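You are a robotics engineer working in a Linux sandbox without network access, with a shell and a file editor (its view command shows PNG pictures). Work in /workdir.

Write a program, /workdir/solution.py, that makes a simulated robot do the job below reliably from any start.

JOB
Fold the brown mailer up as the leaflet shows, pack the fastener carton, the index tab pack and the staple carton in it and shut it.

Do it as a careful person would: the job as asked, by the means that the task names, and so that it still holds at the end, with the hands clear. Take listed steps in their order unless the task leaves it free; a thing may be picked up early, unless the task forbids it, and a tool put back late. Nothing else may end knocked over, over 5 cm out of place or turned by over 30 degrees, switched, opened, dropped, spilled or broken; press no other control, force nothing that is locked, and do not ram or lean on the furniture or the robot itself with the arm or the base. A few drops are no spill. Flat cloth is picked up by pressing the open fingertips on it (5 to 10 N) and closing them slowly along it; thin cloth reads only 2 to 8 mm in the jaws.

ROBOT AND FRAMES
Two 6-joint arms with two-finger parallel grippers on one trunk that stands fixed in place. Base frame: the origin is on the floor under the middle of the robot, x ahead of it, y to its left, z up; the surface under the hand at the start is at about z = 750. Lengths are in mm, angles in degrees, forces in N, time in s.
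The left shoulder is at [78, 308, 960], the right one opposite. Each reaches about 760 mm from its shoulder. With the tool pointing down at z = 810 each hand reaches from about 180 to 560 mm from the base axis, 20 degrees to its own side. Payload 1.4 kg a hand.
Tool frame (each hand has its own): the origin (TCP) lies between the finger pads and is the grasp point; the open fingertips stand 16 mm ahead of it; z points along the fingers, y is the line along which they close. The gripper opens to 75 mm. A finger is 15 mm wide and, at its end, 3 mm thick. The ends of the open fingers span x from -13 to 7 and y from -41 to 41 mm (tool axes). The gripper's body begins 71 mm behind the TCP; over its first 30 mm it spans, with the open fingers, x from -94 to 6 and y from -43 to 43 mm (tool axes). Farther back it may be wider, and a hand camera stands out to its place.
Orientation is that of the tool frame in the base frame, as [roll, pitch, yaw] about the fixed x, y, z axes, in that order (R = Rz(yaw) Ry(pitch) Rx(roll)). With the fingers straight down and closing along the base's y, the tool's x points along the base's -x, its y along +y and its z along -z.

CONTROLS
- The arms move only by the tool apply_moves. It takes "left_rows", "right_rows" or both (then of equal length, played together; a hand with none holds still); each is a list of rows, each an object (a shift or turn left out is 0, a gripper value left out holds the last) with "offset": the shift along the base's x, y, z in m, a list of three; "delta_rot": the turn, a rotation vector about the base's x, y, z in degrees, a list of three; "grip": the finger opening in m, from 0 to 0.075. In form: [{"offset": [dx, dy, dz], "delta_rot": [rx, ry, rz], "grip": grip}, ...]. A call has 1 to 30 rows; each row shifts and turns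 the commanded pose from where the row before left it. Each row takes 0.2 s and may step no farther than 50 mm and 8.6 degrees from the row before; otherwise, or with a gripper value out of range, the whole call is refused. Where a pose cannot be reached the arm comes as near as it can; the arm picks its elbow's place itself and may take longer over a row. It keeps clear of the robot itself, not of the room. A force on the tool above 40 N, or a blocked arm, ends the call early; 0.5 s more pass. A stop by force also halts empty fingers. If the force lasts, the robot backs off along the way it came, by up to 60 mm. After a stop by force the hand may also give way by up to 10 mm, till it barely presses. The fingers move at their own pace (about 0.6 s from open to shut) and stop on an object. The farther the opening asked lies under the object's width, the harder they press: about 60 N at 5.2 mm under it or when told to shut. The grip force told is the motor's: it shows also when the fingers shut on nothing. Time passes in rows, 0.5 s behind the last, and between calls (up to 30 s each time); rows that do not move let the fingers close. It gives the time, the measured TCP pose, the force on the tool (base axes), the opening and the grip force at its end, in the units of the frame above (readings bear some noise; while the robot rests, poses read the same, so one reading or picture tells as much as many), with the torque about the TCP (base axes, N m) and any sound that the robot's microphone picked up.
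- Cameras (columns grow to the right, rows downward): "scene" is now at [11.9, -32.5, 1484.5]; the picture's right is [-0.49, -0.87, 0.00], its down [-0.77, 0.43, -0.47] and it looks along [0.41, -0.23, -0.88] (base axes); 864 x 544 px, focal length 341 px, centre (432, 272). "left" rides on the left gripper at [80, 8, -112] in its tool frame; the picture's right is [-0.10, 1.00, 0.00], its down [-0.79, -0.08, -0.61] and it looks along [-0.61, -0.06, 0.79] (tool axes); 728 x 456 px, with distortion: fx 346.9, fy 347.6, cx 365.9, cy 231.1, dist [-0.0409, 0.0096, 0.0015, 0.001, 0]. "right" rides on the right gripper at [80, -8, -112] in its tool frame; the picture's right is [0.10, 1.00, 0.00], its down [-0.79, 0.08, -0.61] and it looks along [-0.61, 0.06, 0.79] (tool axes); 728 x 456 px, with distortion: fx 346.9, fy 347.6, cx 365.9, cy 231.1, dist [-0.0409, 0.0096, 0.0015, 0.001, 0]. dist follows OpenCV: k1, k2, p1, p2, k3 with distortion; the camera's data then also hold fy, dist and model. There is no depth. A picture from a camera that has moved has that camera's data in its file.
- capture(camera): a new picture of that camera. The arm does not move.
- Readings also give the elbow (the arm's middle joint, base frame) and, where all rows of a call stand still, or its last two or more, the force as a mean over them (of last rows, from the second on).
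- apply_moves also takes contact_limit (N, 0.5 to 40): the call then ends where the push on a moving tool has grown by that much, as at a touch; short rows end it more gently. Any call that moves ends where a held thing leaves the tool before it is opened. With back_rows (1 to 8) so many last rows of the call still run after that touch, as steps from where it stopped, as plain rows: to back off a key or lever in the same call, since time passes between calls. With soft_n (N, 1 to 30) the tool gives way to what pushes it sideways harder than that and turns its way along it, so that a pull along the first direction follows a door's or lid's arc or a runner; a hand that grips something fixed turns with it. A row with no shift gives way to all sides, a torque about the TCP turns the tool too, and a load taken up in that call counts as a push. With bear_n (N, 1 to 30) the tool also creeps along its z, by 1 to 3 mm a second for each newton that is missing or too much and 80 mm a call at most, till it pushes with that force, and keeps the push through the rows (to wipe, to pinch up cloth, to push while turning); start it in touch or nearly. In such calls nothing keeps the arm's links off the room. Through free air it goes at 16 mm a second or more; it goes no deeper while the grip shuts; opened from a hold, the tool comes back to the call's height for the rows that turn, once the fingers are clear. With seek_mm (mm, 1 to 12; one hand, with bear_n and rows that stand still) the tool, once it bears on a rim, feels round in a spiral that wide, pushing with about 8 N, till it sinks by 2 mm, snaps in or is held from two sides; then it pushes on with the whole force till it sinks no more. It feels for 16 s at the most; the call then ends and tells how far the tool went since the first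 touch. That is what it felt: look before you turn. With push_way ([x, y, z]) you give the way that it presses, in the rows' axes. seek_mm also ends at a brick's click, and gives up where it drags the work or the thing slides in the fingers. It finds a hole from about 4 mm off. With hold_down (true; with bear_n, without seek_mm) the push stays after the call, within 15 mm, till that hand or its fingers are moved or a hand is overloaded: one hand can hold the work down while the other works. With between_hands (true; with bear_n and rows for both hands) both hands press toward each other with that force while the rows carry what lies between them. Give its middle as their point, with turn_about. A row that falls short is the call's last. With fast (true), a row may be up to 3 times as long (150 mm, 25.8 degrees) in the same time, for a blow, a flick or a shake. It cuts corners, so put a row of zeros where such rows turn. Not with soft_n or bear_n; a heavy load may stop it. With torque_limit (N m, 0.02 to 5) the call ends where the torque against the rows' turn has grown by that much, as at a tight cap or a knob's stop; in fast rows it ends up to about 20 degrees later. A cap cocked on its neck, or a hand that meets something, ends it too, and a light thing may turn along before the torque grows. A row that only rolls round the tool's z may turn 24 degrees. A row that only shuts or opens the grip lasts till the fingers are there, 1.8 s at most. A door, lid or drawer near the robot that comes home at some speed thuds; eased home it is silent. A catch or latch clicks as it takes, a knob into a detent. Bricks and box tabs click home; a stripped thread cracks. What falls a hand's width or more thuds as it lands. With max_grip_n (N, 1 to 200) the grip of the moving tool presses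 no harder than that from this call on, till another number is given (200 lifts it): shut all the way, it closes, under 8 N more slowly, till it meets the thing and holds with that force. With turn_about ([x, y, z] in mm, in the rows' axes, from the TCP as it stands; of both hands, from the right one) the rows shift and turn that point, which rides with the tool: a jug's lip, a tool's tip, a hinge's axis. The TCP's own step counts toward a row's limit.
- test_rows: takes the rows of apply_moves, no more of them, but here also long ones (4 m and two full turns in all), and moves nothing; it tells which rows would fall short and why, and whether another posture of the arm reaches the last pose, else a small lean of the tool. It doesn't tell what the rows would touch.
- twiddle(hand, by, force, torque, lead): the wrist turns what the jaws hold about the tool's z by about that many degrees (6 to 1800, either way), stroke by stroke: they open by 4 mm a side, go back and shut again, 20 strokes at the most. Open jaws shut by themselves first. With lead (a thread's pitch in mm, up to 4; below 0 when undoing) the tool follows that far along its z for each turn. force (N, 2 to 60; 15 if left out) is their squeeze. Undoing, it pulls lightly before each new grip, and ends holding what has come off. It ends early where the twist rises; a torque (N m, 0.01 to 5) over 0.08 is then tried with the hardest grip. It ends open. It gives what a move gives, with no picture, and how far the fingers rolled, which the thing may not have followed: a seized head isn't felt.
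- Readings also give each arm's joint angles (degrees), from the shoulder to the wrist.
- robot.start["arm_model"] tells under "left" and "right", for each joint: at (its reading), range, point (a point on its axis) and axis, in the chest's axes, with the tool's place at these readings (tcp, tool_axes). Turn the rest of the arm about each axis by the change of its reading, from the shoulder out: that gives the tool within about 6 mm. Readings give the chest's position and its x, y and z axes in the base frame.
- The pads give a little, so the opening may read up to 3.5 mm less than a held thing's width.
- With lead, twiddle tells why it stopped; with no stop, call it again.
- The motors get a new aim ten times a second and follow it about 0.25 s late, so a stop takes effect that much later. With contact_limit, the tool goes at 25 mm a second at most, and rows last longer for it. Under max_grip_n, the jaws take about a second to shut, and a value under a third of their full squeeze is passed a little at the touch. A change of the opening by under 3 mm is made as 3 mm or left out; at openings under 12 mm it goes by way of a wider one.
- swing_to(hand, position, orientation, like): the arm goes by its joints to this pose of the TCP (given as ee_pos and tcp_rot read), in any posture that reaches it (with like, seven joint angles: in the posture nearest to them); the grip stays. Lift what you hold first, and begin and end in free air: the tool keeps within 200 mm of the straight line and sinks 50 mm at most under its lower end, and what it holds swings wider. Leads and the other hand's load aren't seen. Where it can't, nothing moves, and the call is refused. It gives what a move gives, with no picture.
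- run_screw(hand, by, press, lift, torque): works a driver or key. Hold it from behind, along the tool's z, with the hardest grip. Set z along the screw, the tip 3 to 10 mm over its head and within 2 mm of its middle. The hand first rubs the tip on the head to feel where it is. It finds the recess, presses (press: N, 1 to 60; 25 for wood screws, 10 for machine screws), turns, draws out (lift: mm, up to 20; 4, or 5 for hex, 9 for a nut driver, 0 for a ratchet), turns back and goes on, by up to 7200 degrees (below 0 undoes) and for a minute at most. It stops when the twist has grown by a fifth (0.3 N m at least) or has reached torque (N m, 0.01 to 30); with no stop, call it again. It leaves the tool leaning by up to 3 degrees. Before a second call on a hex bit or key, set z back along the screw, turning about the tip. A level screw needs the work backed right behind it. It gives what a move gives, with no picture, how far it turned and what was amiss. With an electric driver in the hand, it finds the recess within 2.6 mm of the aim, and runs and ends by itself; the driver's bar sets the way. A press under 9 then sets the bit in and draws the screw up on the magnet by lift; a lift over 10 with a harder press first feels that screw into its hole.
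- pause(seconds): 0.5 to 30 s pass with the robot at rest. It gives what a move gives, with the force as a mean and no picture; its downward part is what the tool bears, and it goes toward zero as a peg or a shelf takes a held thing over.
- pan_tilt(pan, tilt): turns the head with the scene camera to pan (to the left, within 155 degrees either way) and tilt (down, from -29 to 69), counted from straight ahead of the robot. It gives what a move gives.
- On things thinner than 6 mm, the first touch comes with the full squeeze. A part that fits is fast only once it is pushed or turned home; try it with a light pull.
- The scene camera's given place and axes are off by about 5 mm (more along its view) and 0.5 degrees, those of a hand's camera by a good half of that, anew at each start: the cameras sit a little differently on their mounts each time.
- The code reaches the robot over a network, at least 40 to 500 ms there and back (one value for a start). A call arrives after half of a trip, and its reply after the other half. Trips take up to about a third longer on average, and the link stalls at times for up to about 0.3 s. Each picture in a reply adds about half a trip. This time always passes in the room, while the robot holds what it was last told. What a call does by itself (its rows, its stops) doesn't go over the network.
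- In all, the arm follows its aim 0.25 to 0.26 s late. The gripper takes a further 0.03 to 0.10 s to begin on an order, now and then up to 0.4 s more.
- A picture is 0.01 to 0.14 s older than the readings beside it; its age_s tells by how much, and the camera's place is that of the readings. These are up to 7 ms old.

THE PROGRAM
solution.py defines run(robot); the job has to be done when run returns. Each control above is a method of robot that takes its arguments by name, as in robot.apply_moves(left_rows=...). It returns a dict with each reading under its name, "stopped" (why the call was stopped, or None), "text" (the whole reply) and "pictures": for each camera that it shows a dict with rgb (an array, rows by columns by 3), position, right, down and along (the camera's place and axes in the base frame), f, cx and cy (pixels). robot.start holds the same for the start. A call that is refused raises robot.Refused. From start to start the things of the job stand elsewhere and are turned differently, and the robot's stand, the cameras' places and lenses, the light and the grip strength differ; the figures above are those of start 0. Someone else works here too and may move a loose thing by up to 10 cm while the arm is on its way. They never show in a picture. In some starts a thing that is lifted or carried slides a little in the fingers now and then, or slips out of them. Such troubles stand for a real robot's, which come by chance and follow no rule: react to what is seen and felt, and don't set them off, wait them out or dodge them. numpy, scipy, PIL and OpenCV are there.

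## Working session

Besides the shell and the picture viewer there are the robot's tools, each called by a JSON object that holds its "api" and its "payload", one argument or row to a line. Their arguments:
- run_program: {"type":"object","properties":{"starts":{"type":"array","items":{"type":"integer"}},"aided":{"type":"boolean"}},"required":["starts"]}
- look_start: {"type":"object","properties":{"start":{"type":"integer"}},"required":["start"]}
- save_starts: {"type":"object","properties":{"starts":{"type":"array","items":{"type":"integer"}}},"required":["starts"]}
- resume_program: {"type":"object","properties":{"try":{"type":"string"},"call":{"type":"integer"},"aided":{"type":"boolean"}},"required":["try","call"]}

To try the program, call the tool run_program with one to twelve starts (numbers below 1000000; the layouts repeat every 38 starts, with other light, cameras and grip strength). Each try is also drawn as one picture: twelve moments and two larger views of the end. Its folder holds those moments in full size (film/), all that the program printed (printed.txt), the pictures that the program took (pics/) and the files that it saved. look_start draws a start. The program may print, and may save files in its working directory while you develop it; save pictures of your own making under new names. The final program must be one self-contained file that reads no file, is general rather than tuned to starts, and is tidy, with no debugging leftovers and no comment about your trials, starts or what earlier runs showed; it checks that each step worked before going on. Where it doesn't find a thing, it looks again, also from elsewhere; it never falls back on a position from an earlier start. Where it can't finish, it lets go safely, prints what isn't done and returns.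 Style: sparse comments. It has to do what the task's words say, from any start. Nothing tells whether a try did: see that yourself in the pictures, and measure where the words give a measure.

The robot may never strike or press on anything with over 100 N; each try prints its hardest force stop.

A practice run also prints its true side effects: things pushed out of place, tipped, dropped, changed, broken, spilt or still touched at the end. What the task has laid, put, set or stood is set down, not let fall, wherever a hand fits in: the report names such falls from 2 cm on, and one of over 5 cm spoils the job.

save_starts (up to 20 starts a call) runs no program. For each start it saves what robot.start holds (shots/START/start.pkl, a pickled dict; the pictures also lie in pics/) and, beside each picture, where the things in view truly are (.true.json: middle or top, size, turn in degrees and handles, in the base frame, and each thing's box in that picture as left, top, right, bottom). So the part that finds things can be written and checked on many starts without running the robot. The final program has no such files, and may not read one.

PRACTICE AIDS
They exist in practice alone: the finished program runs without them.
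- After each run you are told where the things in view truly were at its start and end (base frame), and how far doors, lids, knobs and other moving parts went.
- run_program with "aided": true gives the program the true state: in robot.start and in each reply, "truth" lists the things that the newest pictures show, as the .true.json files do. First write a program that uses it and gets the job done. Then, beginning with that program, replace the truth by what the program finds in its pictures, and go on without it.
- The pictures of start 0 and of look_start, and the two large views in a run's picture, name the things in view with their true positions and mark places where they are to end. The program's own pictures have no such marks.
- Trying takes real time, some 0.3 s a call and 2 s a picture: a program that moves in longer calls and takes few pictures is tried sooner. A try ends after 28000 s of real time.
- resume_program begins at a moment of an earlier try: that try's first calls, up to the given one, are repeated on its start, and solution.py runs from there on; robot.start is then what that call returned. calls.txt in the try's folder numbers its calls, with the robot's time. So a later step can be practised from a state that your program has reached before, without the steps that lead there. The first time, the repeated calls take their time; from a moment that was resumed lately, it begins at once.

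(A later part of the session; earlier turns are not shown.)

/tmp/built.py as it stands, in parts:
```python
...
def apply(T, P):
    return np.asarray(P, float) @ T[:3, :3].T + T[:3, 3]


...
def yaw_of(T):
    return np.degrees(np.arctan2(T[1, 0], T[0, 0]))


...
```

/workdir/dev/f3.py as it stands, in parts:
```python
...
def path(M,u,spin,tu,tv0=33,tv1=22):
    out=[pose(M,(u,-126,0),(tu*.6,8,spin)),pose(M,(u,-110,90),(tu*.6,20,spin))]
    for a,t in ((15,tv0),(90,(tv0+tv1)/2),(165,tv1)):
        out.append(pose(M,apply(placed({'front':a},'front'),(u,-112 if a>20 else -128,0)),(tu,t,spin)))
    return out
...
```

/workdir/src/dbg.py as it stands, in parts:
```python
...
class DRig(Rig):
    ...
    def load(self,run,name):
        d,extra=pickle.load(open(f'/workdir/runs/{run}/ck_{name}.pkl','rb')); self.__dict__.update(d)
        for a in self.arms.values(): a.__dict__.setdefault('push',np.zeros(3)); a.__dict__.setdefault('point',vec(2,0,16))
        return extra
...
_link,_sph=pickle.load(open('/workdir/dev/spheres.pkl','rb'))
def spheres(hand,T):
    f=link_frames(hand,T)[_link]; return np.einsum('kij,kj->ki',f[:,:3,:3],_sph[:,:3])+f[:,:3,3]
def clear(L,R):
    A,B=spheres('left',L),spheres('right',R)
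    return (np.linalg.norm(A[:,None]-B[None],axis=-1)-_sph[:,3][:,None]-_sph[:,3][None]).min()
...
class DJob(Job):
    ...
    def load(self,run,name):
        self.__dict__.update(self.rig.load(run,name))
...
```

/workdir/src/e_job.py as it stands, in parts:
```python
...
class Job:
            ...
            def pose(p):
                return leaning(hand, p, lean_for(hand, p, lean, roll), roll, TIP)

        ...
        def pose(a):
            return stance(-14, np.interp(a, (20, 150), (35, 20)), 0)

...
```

```bash
cd /workdir; cat > /tmp/a.py <<'E'
import sys,glob; sys.path.insert(0,'/workdir/src')
from dbg import *
from dbg import _sph,_link
for r in sorted(glob.glob('runs/06[12]_start*')):
    try: d,e=pickle.load(open(f'{r}/ck_s7.pkl','rb'))
    except Exception as x: continue
    L,R=d['arms']['left'],d['arms']['right']; M=e['M']
    A,B=spheres('left',L.command),spheres('right',R.command)
    D=(np.linalg.norm(A[:,None]-B[None],axis=-1)-_sph[:,3][:,None]-_sph[:,3][None]); i,j=np.unravel_index(D.argmin(),D.shape)
    print(r[-14:],M[:2,3].round(),round(yaw_of(M)),f'clear cmd {D.min():.0f} read {clear(L.reading,R.reading):.0f} links {_link[i]} {_link[j]}',apply(inv(M),A[i]).round(),apply(inv(M),B[j]).round(),'Rz',(M[:3,:3].T@R.pose[:3,2]*100).round(),'qL',L.q.round(),'off',L.offset.round(),R.offset.round())
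E
python3 /tmp/a.py | cut -c6-260;  f() { awk "/checkpoint $2/{f=1} /checkpoint $3/{f=0} f" runs/062_start$1/out.txt | sed -E 's/ (lbe|lfe|rbe|rfe)=(8[89]|9[0-7])\.[0-9]//g; s/  +/ /g' | cut -c1-${W:-190} | grep -v "^TB\|stops so far: 1, the hardest at 4. N$"; }; for s in 71 73 72; do echo == $s; f $s s6 s7 | awk '/tilted/{exit} 1' | grep -E "located|pinched"; done
```

```text
1_start53 [ 391. -236.] -88 clear cmd 21 read 26 links 4 4 [-15. -35.  58.] [  9. -50.  50.] Rz [ 18.  75. -64.] qL [ 61.  61.  62.  32. 125.  59.] off [-0.  1.  0.  2.  2. -4.] [ 0. -0.  0.  1.  0.  3.]
1_start54 [ 398. -236.] -89 clear cmd 41 read 42 links 4 4 [-33.   2.  86.] [ 10.  -5. 103.] Rz [ 12.  68. -72.] qL [ 58.  62.  61.  35. 123.  52.] off [ 1.  1. -1. -2.  3. -0.] [-0. -0.  0. -0.  0.  3.]
1_start55 [ 402. -232.] -88 clear cmd 25 read 26 links 4 4 [-12. -12.  93.] [ 20. -17. 102.] Rz [ 11.  68. -73.] qL [ 60.  62.  60.  31. 126.  50.] off [-1.  0. -0.  2. -0.  2.] [ 1.  0. -0.  1.  2. -0.]
1_start58 [ 395. -232.] -90 clear cmd 19 read 29 links 4 4 [-21. -23.  62.] [  5. -19.  67.] Rz [ 14.  68. -72.] qL [ 58.  60.  64.  28. 123.  54.] off [ 1.  1.  0.  2.  2. -3.] [ 0.  0.  0.  4.  2. -0.]
1_start59 [ 405. -227.] -93 clear cmd 27 read 33 links 4 4 [-18.  -8.  94.] [ 15.  -3. 100.] Rz [  9.  67. -74.] qL [ 58.  60.  65.  28. 125.  46.] off [-1.  0. -0. -0. -2. -1.] [ 1. -0. -0. -1.  2. -0.]
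1_start60 [ 390. -229.] -88 clear cmd 24 read 25 links 4 4 [-21. -27.  48.] [  8. -32.  63.] Rz [ 14.  65. -75.] qL [ 59.  61.  63.  31. 125.  55.] off [ 1.  0. -0.  2.  2. -1.] [-1.  0.  0.  2. -1.  0.]
1_start62 [ 396. -228.] -94 clear cmd 39 read 39 links 4 4 [-26. -20.  76.] [ 21. -34.  73.] Rz [  4.  65. -76.] qL [ 57.  59.  68.  22. 120.  44.] off [ 1.  1. -1.  3.  3.  1.] [ 2.  0.  0.  2.  3. -4.]
1_start63 [ 394. -230.] -92 clear cmd 35 read 37 links 4 4 [-24.  -5.  86.] [18. -8. 97.] Rz [  9.  67. -74.] qL [ 59.  59.  66.  29. 122.  47.] off [ 1.  0. -0. -0.  2.  2.] [ 1. -1.  0. -0.  2. -1.]
2_start64 [ 396. -233.] -89 clear cmd 23 read 5 links 4 4 [ -5. -30.  63.] [ 23. -43.  57.] Rz [ 15.  65. -75.] qL [ 62.  65.  51.  42. 124.  60.] off [-3.  1. -0.  3. -3. -4.] [ 2. -0. -0. -2.  0.  4.]
2_start65 [ 400. -231.] -90 clear cmd 30 read 35 links 4 4 [-17. -44.  50.] [ 19. -49.  60.] Rz [ 11.  65. -75.] qL [ 60.  61.  63.  30. 125.  54.] off [-1.  1. -1.  1. -1. -5.] [ 2. -0. -0. -2.  3.  1.]
2_start66 [ 404. -236.] -93 clear cmd 29 read 33 links 4 4 [-23.  -8.  85.] [ 14. -14.  90.] Rz [ 15.  66. -74.] qL [ 58.  62.  62.  30. 122.  46.] off [ 0.  0. -0. -2.  2.  0.] [ 1. -0. -0. -3.  2. -1.]
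2_start67 [ 393. -230.] -94 clear cmd 27 read 33 links 4 4 [-17.  -8.  91.] [16. -7. 93.] Rz [  8.  74. -67.] qL [ 59.  59.  66.  27. 122.  45.] off [-0.  0.  0. -1.  0.  0.] [ 0. -0. -0. -2. -0. -0.]
2_start68 [ 394. -241.] -92 clear cmd 19 read 26 links 4 4 [-15. -30.  53.] [ 11. -31.  59.] Rz [ 15.  65. -74.] qL [ 59.  63.  58.  31. 123.  50.] off [ 0.  1. -1.  2.  2. -2.] [ 1. -1.  1. -0. -0.  1.]
2_start69 [ 408. -224.] -94 clear cmd 50 read 44 links 4 4 [-34.  38. 109.] [ 23.  22. 123.] Rz [  4.  66. -75.] qL [ 56.  59.  67.  25. 120.  41.] off [ 1.  0.  0. -1.  3.  2.] [-0.  0. -0.  2.  0. -1.]
2_start70 [ 398. -233.] -90 clear cmd 39 read 33 links 4 4 [-35.  12.  88.] [  6.  -2. 103.] Rz [ 13.  66. -74.] qL [ 57.  62.  61.  34. 123.  51.] off [ 2.  0.  0. -2.  2.  0.] [-2.  0. -0.  2.  0.  1.]
2_start72 [ 387. -235.] -88 clear cmd 17 read 19 links 2 2 [  5. -68. 178.] [ 67. -86. 165.] Rz [ 19.  71. -68.] qL [ 63.  61.  62.  35. 127.  54.] off [-2.  0. -0. -2.  0.  0.] [ 1. -1. -0. -6.  0.  2.]
2_start74 [ 395. -239.] -92 clear cmd 52 read 44 links 4 4 [-43.   6.  76.] [  9.  -5. 100.] Rz [ 12.  65. -75.] qL [ 57.  62.  61.  35. 124.  50.] off [ 2. -0. -0. -5.  1. -1.] [-1. -0. -0. -1.  2. -2.]
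2_start75 [ 399. -234.] -92 clear cmd 33 read 31 links 4 4 [-28. -31.  49.] [ 10. -46.  48.] Rz [ 14.  72. -67.] qL [ 58.  61.  63.  30. 123.  48.] off [ 0.  1.  0. -1.  1. -1.] [ 0. -1.  1. -1.  1. -0.]
== 71
#265 532s located [ 378. -226.3] -91.9 back=8.7 front=84.5 0.63: M=380,-223,751 -91 t0 F=87.0 B=9.4 rbe=98.4 L[-57.7 -65. 33.9]o2
#266 532s located [ 378. -226.3] -91.9 back=8.7 right back ear=98.4 0.64: M=380,-223,751 -91 t0 F=87.0 B=9.4 rbe=98.4 L[-57.6 -64.9 33.9]o2
#272 542s pinched right back ear: M=380,-223,752 -91 t0 F=87.2 B=9.2 rbe=98.6 L[-57.9 -65.3 33.7]o2 R[88.4 77.9 23.3]o2
#279 562s located [ 376.6 -225.6] -92.3 back=28.7 right back ear=98.8 0.59: M=379,-223,751 -92 t0 F=87.2 B=29.8 rbe=98.3 L[-58.4 -66.1 33.9]o2
#284 571s pinched right back ear: M=378,-222,751 -92 t0 F=87.2 B=29.7 rbe=98.4 L[-57.5 -64.9 34.1]o2 R[86.9 76.4 39.6]o2
#291 591s located [ 377.1 -224.8] -92.5 back=39.3 right back ear=98.4 0.57: M=379,-222,751 -92 t0 F=87.0 B=39.9 rbe=98.3 L[-58.1 -64.4 34. ]o2
#296 600s pinched right back ear: M=379,-222,752 -92 t0 F=87.0 B=34.1 rbe=98.5 L[-57.3 -65.2 34. ]o2 R[87.4 69.4 46. ]o2
#304 616s located [ 385.6 -223.6] -94.2 back=88.5 front=86.0 0.65: M=388,-222,752 -94 t0 B=88.4 R[88.4 14.9 36.6]o2
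#306 617s located [ 385.7 -223.7] -94.1 back=86.1 front=86.2 0.58: M=388,-222,751 -94 t0 R[88.3 30.5 37.8]o2
#308 618s located [ 392.1 -223.6] -94.5 back=87.9 front=86.3 0.54: M=395,-222,752 -94 t0 R[88.4 33.4 36.9]o2
== 73
#293 601s located [ 383.9 -226.9] -92.9 back=11.3 front=86.0 0.66: M=387,-225,751 -93 t0 B=12.4 L[-54.8 -61.2 37.4]o2
#294 601s located [ 383.9 -226.9] -92.9 back=11.3 right back ear=96.8 0.67: M=387,-225,751 -93 t0 B=12.4 L[-54.8 -61.3 37.4]o2
#300 613s pinched right back ear: M=386,-225,751 -93 t0 B=12.4 L[-54.9 -61.3 37.4]o2 R[88.8 79.4 22.4]o2
#307 633s located [ 382.4 -227. ] -93.5 back=29.9 right back ear=96.8 0.64: M=385,-225,751 -93 t0 B=31.4 L[-55.6 -61.8 37.4]o2
#313 644s pinched right back ear: M=385,-225,751 -93 t0 B=31.3 L[-55.4 -61. 37.4]o2 R[88.2 77.2 40.1]o2
#320 664s located [ 382.4 -226.2] -93.5 back=38.2 right back ear=97.5 0.61: M=386,-225,751 -93 t0 B=39.6 L[-55.6 -60.5 37.5]o2
#326 675s pinched right back ear: M=385,-225,752 -94 t0 B=33.0 L[-54.8 -60.4 37.5]o2 R[87.8 69.5 46.9]o2
#333 690s located [ 393.4 -226.8] -92.7 back=90.5 front=87.0 0.65: M=397,-226,752 -92 t0 rbe=98.5 R[88.4 19.8 35.2]o2
#335 691s located [ 393.4 -226.8] -92.7 back=90.6 front=86.7 0.64: M=397,-226,752 -92 t0 rbe=98.5 R[87.5 28.7 36.5]o2
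#337 692s located [ 398.5 -227. ] -92.3 back=88.5 front=87.2 0.65: M=402,-226,751 -92 t0 B=87.7 rbe=99.0 R[87.1 36.6 38. ]o2
== 72
#212 465s located [ 380.7 -228. ] -93.1 back=8.6 front=86.4 0.67: M=355,-235,751 -94 t0 F=88.4 B=9.8 L[-51.1 -61.5 43.1]o3
#213 465s located [ 380.7 -228.1] -93.1 back=8.6 right back ear=96.7 0.68: M=355,-235,751 -94 t0 F=88.4 B=9.8 L[-51.1 -61.5 43.1]o3
#219 477s pinched right back ear: M=355,-235,752 -94 t0 B=9.4 L[-51.3 -61.3 43.2]o3 R[88. 82.4 26.3]o2
#226 498s located [ 380.9 -227.8] -93.6 back=28.4 right back ear=97.0 0.67: M=355,-234,751 -94 t0 F=88.3 B=29.8 L[-52.1 -61.3 42.9]o3
#232 510s pinched right back ear: M=355,-234,752 -94 t0 F=88.4 B=29.8 L[-51.7 -61.8 42.9]o3 R[86.4 77.1 39.9]o2
#239 530s located [ 380.6 -227.4] -93.7 back=37.2 right back ear=97.4 0.64: M=355,-234,751 -94 t0 B=38.5 L[-52. -61.8 43. ]o3
#245 541s pinched right back ear: M=355,-234,752 -95 t0 B=34.3 L[-51.4 -61.4 43. ]o3 R[87.2 70.3 43.8]o2
#252 556s located [ 387. -232.4] -88.3 back=87.0 front=86.1 0.48: M=362,-240,752 -89 t0 B=92.1 rbe=103.3 L=-1.7 R[88.5 21.8 30.8]o2
#254 558s located [ 386.9 -232.3] -88.3 back=87.0 front=86.1 0.47: M=362,-240,751 -89 t0 B=92.2 rbe=103.3 L=-1.7 R[85.7 29.6 33.2]o2
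#256 559s located [ 387.2 -232.3] -88.3 back=87.0 front=86.0 0.46: M=362,-240,751 -89 t0 B=92.4 rbe=103.3 L=-1.6 R[85.7 29.6 33.2]o2
```

```bash
cd /workdir; ls; wc -l src/*.py; ls runs | tail -20; cat dev/build.py; cat dev/driver.py
```

```text
dev
old
pics
runs
shots
solution.py
src
start0
  242 src/a_base.py
   75 src/b_box.py
  405 src/c_cam.py
  207 src/d_rig.py
  110 src/dbg.py
  965 src/e_job.py
 2004 total
061_start56
061_start57
061_start58
061_start59
061_start60
061_start61
061_start62
061_start63
062_start64
062_start65
062_start66
062_start67
062_start68
062_start69
062_start70
062_start71
062_start72
062_start73
062_start74
062_start75
"""Concatenates src/*.py into one self-contained file."""
import re,sys
out=[]
for f in ('a_base','b_box','c_cam','d_rig','e_job'):
    s=open(f'/workdir/src/{f}.py').read()
    s=re.sub(r'^from [a-e]_\w+ import \*\n+','',s)
    s=re.sub(r'^ *self\.note\(.*\)\n','',s,flags=re.M)
    s=re.sub(r'^ *self\.force = .*\n','',s,flags=re.M)
    out.append(s.strip('\n')+'\n')
text='\n\n'.join(out)
assert 'note(' not in text
compile(text,'solution.py','exec')
open(sys.argv[1] if len(sys.argv)>1 else '/workdir/solution.py','w').write(text)
print(len(text.split('\n')),'lines')
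import sys; sys.path.insert(0,'/workdir/src')
from dbg import *
import traceback
def run(robot):
    job=start(robot); rig=job.rig
    try: job.work()
    except Exception as e:
        print('TB',' < '.join(f'{f.name}:{f.lineno}' for f in traceback.extract_tb(e.__traceback__)[::-1]),repr(e)); job.note('FAILED','scene')
```

```bash
cd /workdir; cat src/a_base.py src/b_box.py
```

```text
import re
from contextlib import suppress

import numpy as np
import cv2
from scipy.optimize import least_squares
from scipy.spatial.transform import Rotation

HANDS = ('left', 'right')
TABLE = 750.0
CARD = 2.7


class Trouble(Exception):
    """A step did not work."""


# ---------------------------------------------------------------- geometry

def vec(*a):
    return np.array(a, float)


def unit(v):
    return np.asarray(v, float) / np.linalg.norm(v)


def sind(a):
    return np.sin(np.radians(a))


def cosd(a):
    return np.cos(np.radians(a))


def wrap(a):
    return (a + 180) % 360 - 180


def rx(a):
    c, s = cosd(a), sind(a)
    return np.array([[1, 0, 0], [0, c, -s], [0, s, c]])


def ry(a):
    c, s = cosd(a), sind(a)
    return np.array([[c, 0, s], [0, 1, 0], [-s, 0, c]])


def rz(a):
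    c, s = cosd(a), sind(a)
    return np.array([[c, -s, 0], [s, c, 0], [0, 0, 1]])


def to_rotvec(R):
    return Rotation.from_matrix(R).as_rotvec(degrees=True)


def from_rotvec(w):
    return Rotation.from_rotvec(w, degrees=True).as_matrix()


def frame(p=(0, 0, 0), R=np.eye(3)):
    T = np.eye(4)
    T[:3, :3], T[:3, 3] = R, p
    return T


def inv(T):
    return frame(-T[:3, :3].T @ T[:3, 3], T[:3, :3].T)


def apply(T, P):
    return np.asarray(P, float) @ T[:3, :3].T + T[:3, 3]


def flat(x, y, yaw, z=TABLE):
    return frame((x, y, z), rz(yaw))


def yaw_of(T):
    return np.degrees(np.arctan2(T[1, 0], T[0, 0]))


def gap(A, B):
    """Distance (mm) and angle (degrees) between two frames."""
    c = (np.trace(A[:3, :3].T @ B[:3, :3]) - 1) / 2
    return np.linalg.norm(A[:3, 3] - B[:3, 3]), np.degrees(np.arccos(np.clip(c, -1, 1)))


def blend(A, B, t, about=(0, 0, 0)):
    R = from_rotvec(t * to_rotvec(B[:3, :3] @ A[:3, :3].T)) @ A[:3, :3]
    return frame((1 - t) * apply(A, about) + t * apply(B, about) - R @ vec(*about), R)


def shifted(T, d):
    return frame(T[:3, 3] + d, T[:3, :3])


# ---------------------------------------------------------------- arm and hand

LIMITS = np.array([[-148, 173], [-88, 118], [24, 175], [-88, 88], [2, 178], [-118, 118]], float)
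STIFFNESS = vec(80, 80, 80, 10, 10, 10)
MOST_GIVE = 14.5
MIRROR = np.diag([1., -1, 1, 1])
SHOULDER = vec(60, -300, 960)
FLANGE = np.array([[0, 0, 1.], [0, 1, 0], [-1, 0, 0]])
DOWN = np.diag([-1., 1, -1])
TIP = vec(6, 0, 16)
# Sections of a finger: z, x of its back edge, thickness. Its straight edge lies at x = 6.5.
FIN = [(16, -3, 3), (3, -16, 5), (-13, -32, 7.5), (-26, -45, 13), (-37, -60, 17.5), (-45, -94, 21),
       (-53, -94, 24), (-70, -94, 24)]


def forward(hand, q):
    R = rz(q[0])
    p = SHOULDER + R @ vec(20, 0, 0)
    for turn, link in ((q[1], (0, 0, 264)), (q[2] - 90, (245, 0, 60)), (q[3], (74, 0, 0))):
        R = R @ ry(turn)
        p = p + R @ vec(*link)
    R = R @ rz(90 - q[4]) @ rx(q[5])
    T = frame(p + R @ vec(166.3, 0, -44), R @ FLANGE)
    return MIRROR @ T @ MIRROR if hand == 'left' else T


def inverse(hand, T):
    """Joint angles for a tool pose; out of reach, the elbow's angle comes out under its limit."""
    if hand == 'left':
        T = MIRROR @ T @ MIRROR
    R = T[:3, :3]
    w = T[:3, 3] - 166.3 * R[:, 2] - 44 * R[:, 0] - SHOULDER
    q1 = np.degrees(np.arctan2(w[1], w[0]))
    M = rz(-q1) @ R @ FLANGE.T
    q5 = np.degrees(np.arccos(np.clip(M[1, 0], -1, 1)))
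    pitch = np.degrees(np.arctan2(-M[2, 0], M[0, 0]))
    N = rz(q5 - 90) @ ry(-pitch) @ M
    q6 = np.degrees(np.arctan2(N[2, 1], N[1, 1]))
    x, z = np.hypot(w[0], w[1]) - 20 - 74 * cosd(pitch), w[2] + 74 * sind(pitch)
    fore = np.hypot(245, 60)
    c = (x * x + z * z - 264 ** 2 - fore ** 2) / (2 * 264 * fore)
    bend = np.arccos(np.clip(c, -1, 1))
    q2 = np.degrees(np.arctan2(x, z) - np.arctan2(fore * np.sin(bend), 264 + fore * np.cos(bend)))
    q3 = np.degrees(bend + np.arctan2(60, 245)) - 100 * max(c - 1, 0)
    return vec(q1, q2, q3, wrap(pitch - q2 - q3 + 90), q5, q6)


def levers(hand, q, point):
    """How far a point of the tool goes for a radian of each joint."""
    p = apply(forward(hand, q), point)
    return np.array([apply(forward(hand, q + e), point) - p for e in .01 * np.eye(6)]) / np.radians(.01)


def give(hand, q, force, point):
    """How far the soft joints' commands must lie off for a point of the tool to push with a force."""
    if not np.any(force):
        return np.zeros(6)
    off = np.degrees(levers(hand, q, point) @ force / 1000 / STIFFNESS)
    return off * min(1, MOST_GIVE / np.abs(off).max())


def slack(q):
    return min((q - LIMITS[:, 0]).min(), (LIMITS[:, 1] - q).min())


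def camera_mount(hand):
    s = 1 if hand == 'left' else -1
    along, right = unit((-80, -8 * s, 104)), unit((-8 * s, 80, 0))
    return frame((80, 7.85 * s, -111), np.c_[right, np.cross(along, right), along])


def hand_solids(opening):
    solids = []
    for s in (1, -1):
        rings = [np.array([(x, s * (opening / 2 + y), z) for x in (back, 6.5) for y in (0, thick)])
                 for z, back, thick in FIN]
        solids += [np.vstack(pair) for pair in zip(rings, rings[1:])]
    return solids + [np.array([(x, y, z) for x in (-94, 6) for y in (-43, 43) for z in (-65, -85)], float)]


def heading(hand, p):
    return np.degrees(np.arctan2(p[1] - (300 if hand == 'left' else -300), p[0] - 60))


def leaning(hand, p, lean=0, roll=0, point=(0, 0, 0)):
    """A point of the tool at p, the fingers leant away from the shoulder and rolled about their own axis."""
    R = rz(heading(hand, p)) @ ry(-lean) @ DOWN @ rz(roll)
    return frame(p - R @ vec(*point), R)


def stance(tu, tv, spin):
    """Fingers down with their sloping backs toward the azimuth spin, then tipped toward (tu, tv), in degrees."""
    return from_rotvec((tv, -tu, 0)) @ rz(spin) @ DOWN


class Arm:
    """What is known of one arm: its joints' offsets, play and friction, and its camera's seat."""
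    PLAY = vec(.3, .05, 0, .1, .18, .08)

    def __init__(self, hand, reply):
        self.hand = hand
        self.offset = np.zeros(6)
        self.mount = camera_mount(hand)
        self.lag = {1: vec(.5, .9, 1.1, 1.3, 1., .9), -1: vec(.55, 1.9, 1.2, 1.3, 1.1, 1.)}
        self.way = np.zeros(6)
        self.read(reply)
        self.stay()
        self.grip = self.opening
        self.point = vec(2, 0, 16)

    def stay(self):
        self.command, self.aim, self.push = self.reading, self.q.copy(), np.zeros(3)

    def read(self, reply):
        h = self.hand
        self.reading = frame(reply[h + '_ee_pos'],
                             Rotation.from_euler('xyz', reply[h + '_tcp_rot'], degrees=True).as_matrix())
        self.q = inverse(h, self.reading)
        self.opening = reply[h + '_opening']
        self.force = vec(*reply[h + '_contact_force'])

    def true_joints(self, q):
        return q + self.offset - self.PLAY * self.way

    @property
    def pose(self):
        return forward(self.hand, self.true_joints(self.q))

    @property
    def goal(self):
        return forward(self.hand, self.aim + self.offset)

    @property
    def short(self):
        """The way from the working point to its goal."""
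        return apply(self.goal, self.point) - apply(self.pose, self.point)

    def joints_for(self, T):
        return inverse(self.hand, T) - self.offset

    def lead(self, way):
        """How far each joint's command has to run ahead of it."""
        return way * (np.where(way > 0, self.lag[1], self.lag[-1]) + self.PLAY)
from a_base import *


# ---------------------------------------------------------------- the mailer
# Its frame: u to the right, v to the back, the origin under the middle of its base.
# The base's own fold is how far it is tipped up about its back crease.

def arc(centre, r, a0, a1, n=5):
    return [(centre[0] + r * cosd(a), centre[1] + r * sind(a)) for a in np.linspace(a0, a1, n)]


def mirrored(points):
    return [(-u, v) for u, v in points[::-1]]


SIDE = {1: 'right', -1: 'left'}
EAR = [(89.9, 60.5), (140, 61), (143.3, 64.5), (143.3, 109), (118, 123.7), (89.9, 124.3)]
WING = [(82, 128), (92, 130.5), (105, 136.5), (118, 147), (130, 160), (142, 177), (142, 209), (82, 231)]
FLAP = [(78, 237.8)] + arc((62, 283.9), 16, 0, 90)


class Panel:
    """A stiff piece of the blank; it folds up about a line that lies `far` along `out`."""

    def __init__(self, parent, out, far, outline):
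        self.parent, self.outline = parent, np.array(outline, float)
        self.out = vec(*out, 0)
        self.pivot = self.out * far + vec(0, 0, CARD / 2)

    def fold(self, angle):
        R = rx(angle * self.out[1]) if self.out[1] else ry(-angle * self.out[0])
        return frame(self.pivot - R @ self.pivot, R)

    def sides(self):
        """Both ends and the outward normal of each side."""
        A, B = self.outline, np.roll(self.outline, -1, 0)
        N = (B - A)[:, ::-1] * (1, -1) / np.linalg.norm(B - A, axis=1, keepdims=True)
        return A, B, N


def panels():
    def box(u0, u1, v0, v1):
        return [(u0, v0), (u1, v0), (u1, v1), (u0, v1)]

    found = {'base': Panel(None, (0, -1), -57.5, box(-93.2, 93.2, -57.5, 57.5)),
             'front': Panel('base', (0, -1), 57.5, box(-89.9, 89.9, -126.2, -57.5)),
             'back': Panel('base', (0, 1), 57.5, box(-89.9, 89.9, 57.5, 126.6)),
             'lid': Panel('back', (0, 1), 126.6, box(-82, 82, 126.6, 237.8)),
             'flap': Panel('lid', (0, 1), 237.8, FLAP + mirrored(FLAP))}
    for s, side in SIDE.items():
        for name, parent, far, outline in (
                ('front ear', 'front', 89.9, [(u, -v) for u, v in EAR[::-1]]),
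                ('back ear', 'back', 89.9, EAR),
                ('wing', 'lid', 82, WING),
                ('outer', 'base', 93.2, box(93.2, 162.3, -59, 59)),
                ('top', side + ' outer', 162.3, box(162.3, 169.1, -54.5, 54.5)),
                ('inner', side + ' top', 169.1, [(169.1, -54.5), (234.5, -52.5), (234.5, 52.5), (169.1, 54.5)])):
            found[f'{side} {name}'] = Panel(parent, (s, 0), far, outline if s > 0 else mirrored(outline))
    return found


PANELS = panels()


def placed(folds, name):
    """The frame that takes a panel from its place in the flat blank to where the folds put it."""
    panel = PANELS[name]
    T = panel.fold(folds.get(name, 0))
    return T if panel.parent is None else placed(folds, panel.parent) @ T


def astride(heading, flip=1):
    """Jaws on both faces of a flat panel, the fingers pointing along it."""
    z, y = vec(cosd(heading), sind(heading), 0), vec(0, 0, flip)
    return np.c_[np.cross(y, z), y, z]
```

```bash
cd /workdir; cat src/d_rig.py
```

```text
from c_cam import *


# ---------------------------------------------------------------- moving the arms

class To:
    """A place on a hand's way: the tool's pose, the opening, the push (N) and the speed (mm a second)."""

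    def __init__(self, T, grip=None, push=(0, 0, 0), speed=120):
        self.T, self.grip, self.push, self.speed = T, grip, vec(*push), speed


def route(A, stops, about):
    rows = []
    for B in stops:
        grip = A.grip if B.grip is None else B.grip
        pace = B.speed / 5
        far = np.linalg.norm(apply(B.T, about) - apply(A.T, about))
        n = int(np.ceil(max(1, far / pace, gap(A.T, B.T)[1] / min(7, pace / 1.5), abs(grip - A.grip) / max(pace, 12),
                            np.linalg.norm(B.push - A.push) / max(pace / 2, 2.5))))
        rows += [To(blend(A.T, B.T, t, about), A.grip + (grip - A.grip) * t, A.push + (B.push - A.push) * t)
                 for t in np.arange(1, n + 1) / n]
        A = rows[-1]
    return rows


class Rig:
    def __init__(self, robot):
        self.robot = robot
        self.arms = {h: Arm(h, robot.start) for h in HANDS}
        self.clicks = 0
        self.squeeze = 200
        self.sightings = []
        self.tips = []
        self.scene_error = np.eye(4)
        self.misfit = np.inf

    def call(self, name, **args):
        return getattr(self.robot, name)(**args)

    def here(self, hand):
        arm = self.arms[hand]
        return To(arm.goal, arm.grip, arm.push)

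    def play(self, paths, free=False):
        """Plays rows of (true pose, grip) with each joint led by its friction."""
        n = max(map(len, paths.values()))
        plans = {}
        for h, path in paths.items():
            arm = self.arms[h]
            aim, way, plan = arm.aim, arm.way, []
            for row in path + path[-1:] * (n - len(path)):
                q = arm.joints_for(row.T)
                if slack(q) < -1:
                    raise Trouble(f'the {h} arm cannot reach {row.T[:3, 3].round()} (joints {q.round()})')
                way = np.clip(way + (q - aim) / .12, -1, 1)
                aim = q
                plan.append((aim, way, row.grip, row.push))
            plans[h] = plan
        self.send(plans)
        if free:
            for h in paths:
                arm = self.arms[h]
                for way in (1, -1):
                    short = np.clip((arm.aim + arm.PLAY * way - arm.q) * way, -.6, .6)
                    arm.lag[way] += .3 * short * (arm.way == way)

    def send(self, plans):
        """Plays steps of (joints, way, grip, push); where a thing merely slips from the jaws, it goes on."""
        rows, steps = {h: [] for h in plans}, []
        for k, step in enumerate(zip(*plans.values())):
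            targets = {}
            for h, (aim, way, _, push) in zip(plans, step):
                arm = self.arms[h]
                q = aim + arm.lead(way) + give(h, aim + arm.offset, push, arm.point)
                q = np.clip(q, LIMITS[:, 0] + (1, 1, -4, .5, .5, .5), LIMITS[:, 1] - .5)
                targets[h] = forward(h, q)
            parts = int(max(np.ceil(max(np.divide(gap(self.arms[h].command, T), (49, 8.4)))) for h, T in targets.items()))
            parts = max(parts, 1)
            steps += [k] * parts
            for h, (aim, way, grip, push) in zip(plans, step):
                arm = self.arms[h]
                row = {'offset': ((targets[h][:3, 3] - arm.command[:3, 3]) / parts / 1000).tolist(),
                       'delta_rot': (to_rotvec(targets[h][:3, :3] @ arm.command[:3, :3].T) / parts).tolist(),
                       'grip': float(np.clip(grip, 0, 75)) / 1000}
                rows[h] += [row] * parts
                arm.command, arm.aim, arm.way, arm.grip, arm.push = targets[h], aim, way, grip, push
        reached = True
        for a in range(0, len(steps), 30):
            reply = self.call('apply_moves', **{h + '_rows': r[a:a + 30] for h, r in rows.items()}, max_grip_n=self.squeeze)
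            self.take(reply)
            why = reply['stopped']
            slipped = why and re.search(r'row (\d+).*left the tool', why)
            if slipped:
                k = steps[a + int(slipped[1]) - 1]
                for arm in self.arms.values():
                    arm.command = arm.reading
                still = {h: [(arm.aim, arm.way, arm.grip, arm.push)] * (steps[-1] + 1) for h, arm in self.arms.items()}
                return self.send({h: plan[k:] for h, plan in {**still, **plans}.items()})
            if why:
                for arm in self.arms.values():
                    arm.stay()
                raise Trouble(why)
            for far, turned in re.findall(r'short by ([\d.]+) mm and ([\d.]+) deg', reply['text']):
                reached &= float(far) < 12 and float(turned) < 6
        if not reached:
            raise Trouble('a pose was out of reach')

    def take(self, reply):
        for arm in self.arms.values():
            arm.read(reply)
        self.clicks += sum(line.count('click') for line in reply['text'].split('\n') if line.startswith('heard'))

    def move(self, hand, *stops, free=False):
        self.play({hand: route(self.here(hand), stops, self.arms[hand].point)}, free)

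    def both(self, stops):
        self.play({h: route(self.here(h), s, self.arms[h].point) for h, s in stops.items()})

    def swing(self, goals):
        """Takes hands through free air by their joints; goals holds a (pose, grip) for each."""
        paths = {}
        for h, (T, grip) in goals.items():
            arm = self.arms[h]
            q = arm.joints_for(T)
            n = int(np.ceil(max(np.abs(q - arm.aim).max() / 5, gap(arm.goal, T)[0] / 32, 1))) + 2
            ease = np.linspace(0, 1, n + 1)[1:]
            ease = .5 * ease + .25 * (1 - np.cos(np.pi * ease))
            paths[h] = [To(forward(h, arm.aim + (q - arm.aim) * t + arm.offset), arm.grip if grip is None else grip)
                        for t in ease]
            paths[h].append(paths[h][-1])
        self.play(paths, free=True)

    def settle(self, *hands, within=1.2, tries=3):
        """Nudges joints that have stuck short of their aim or slid past it."""
        for _ in range(tries):
            plans = {}
            for h in hands:
                arm = self.arms[h]
                if gap(arm.pose, arm.goal)[0] < within:
                    continue
                miss = arm.aim + arm.offset - arm.true_joints(arm.q)
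                way = np.where(np.abs(miss) > .12, np.sign(miss), arm.way)
                for s in (1, -1):
                    arm.lag[s] += (arm.way == s) * np.where(way == s, .8, .4) * np.clip(miss * s, -.6, .6)
                plans[h] = [(arm.aim, way, arm.grip, arm.push)] * 2
            if not plans:
                return
            self.send(plans)

    def follow(self, hand, stop, way, added, within=np.inf):
        """Goes to a stop with some push added along a way, and gives the push that its lag calls for next."""
        arm = self.arms[hand]
        for _ in range(4):
            self.move(hand, To(stop.T, stop.grip, stop.push + added * way, stop.speed))
            lever = levers(hand, arm.q, arm.point)
            stiffness = way @ np.linalg.solve(lever.T @ (lever / STIFFNESS[:, None]) / 1000 + np.eye(3), way)
            short = arm.short @ way
            added = np.clip(added + .45 * stiffness * short, -2.5, 2.5)
            if short < within:
                break
        return added

    def look(self, name):
        view = View(name, self.call('capture', camera=name)['pictures'][name])
        if name == 'scene':
            view.T = view.told @ self.scene_error
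            return view
        arm = self.arms[name]
        view.q = inverse(name, view.told @ inv(camera_mount(name))) - arm.PLAY * arm.way
        view.T = forward(name, view.q + arm.offset) @ arm.mount
        view.hide(hand_solids(arm.opening), 12, arm.mount)
        return view

    def calibrate(self, guesses):
        """Fits the joints' offsets, the cameras' seats and each place of the blank to all sightings."""
        def unpack(x):
            offsets, seats = {}, {}
            for h, k in zip(HANDS, (0, 12)):
                mount = camera_mount(h)
                offsets[h] = x[k:k + 6]
                seats[h] = frame(mount[:3, 3] + x[k + 6:k + 9], from_rotvec(x[k + 9:k + 12]) @ mount[:3, :3])
            blanks = [flat(M[0, 3] + d[0], M[1, 3] + d[1], yaw_of(M) + d[2])
                      for M, d in zip(guesses, x[24:].reshape(-1, 3))]
            return blanks, offsets, seats

        spread = np.r_[np.tile([1.2, 1, 1, 3, 2.5, 2.5, 3, 3, 3, .4, .4, .4], 2), np.tile([7, 7, .6], len(guesses))]

        def residuals(x):
            blanks, offsets, seats = unpack(x)
            r = [x / spread]
            for h, q, T, k in self.sightings:
                E = inv(forward(h, q + offsets[h])) @ blanks[k] @ T @ inv(seats[h])
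                r += [E[:3, 3] / .8, to_rotvec(E[:3, :3]) / .25]
            for view, tip, uv in self.tips:
                r.append((view.project(tip, seats[view.name]) - uv) / .7)
            return np.concatenate(r)

        fit = least_squares(residuals, 0 * spread, loss='soft_l1', max_nfev=25)
        blanks, offsets, seats = unpack(fit.x)
        for h, arm in self.arms.items():
            arm.offset, arm.mount = offsets[h], seats[h]
        self.misfit = np.percentile(np.abs(fit.fun[len(spread):]), 80)
        return blanks[-1]

    def wait(self, seconds):
        self.take(self.call('pause', seconds=seconds))
```

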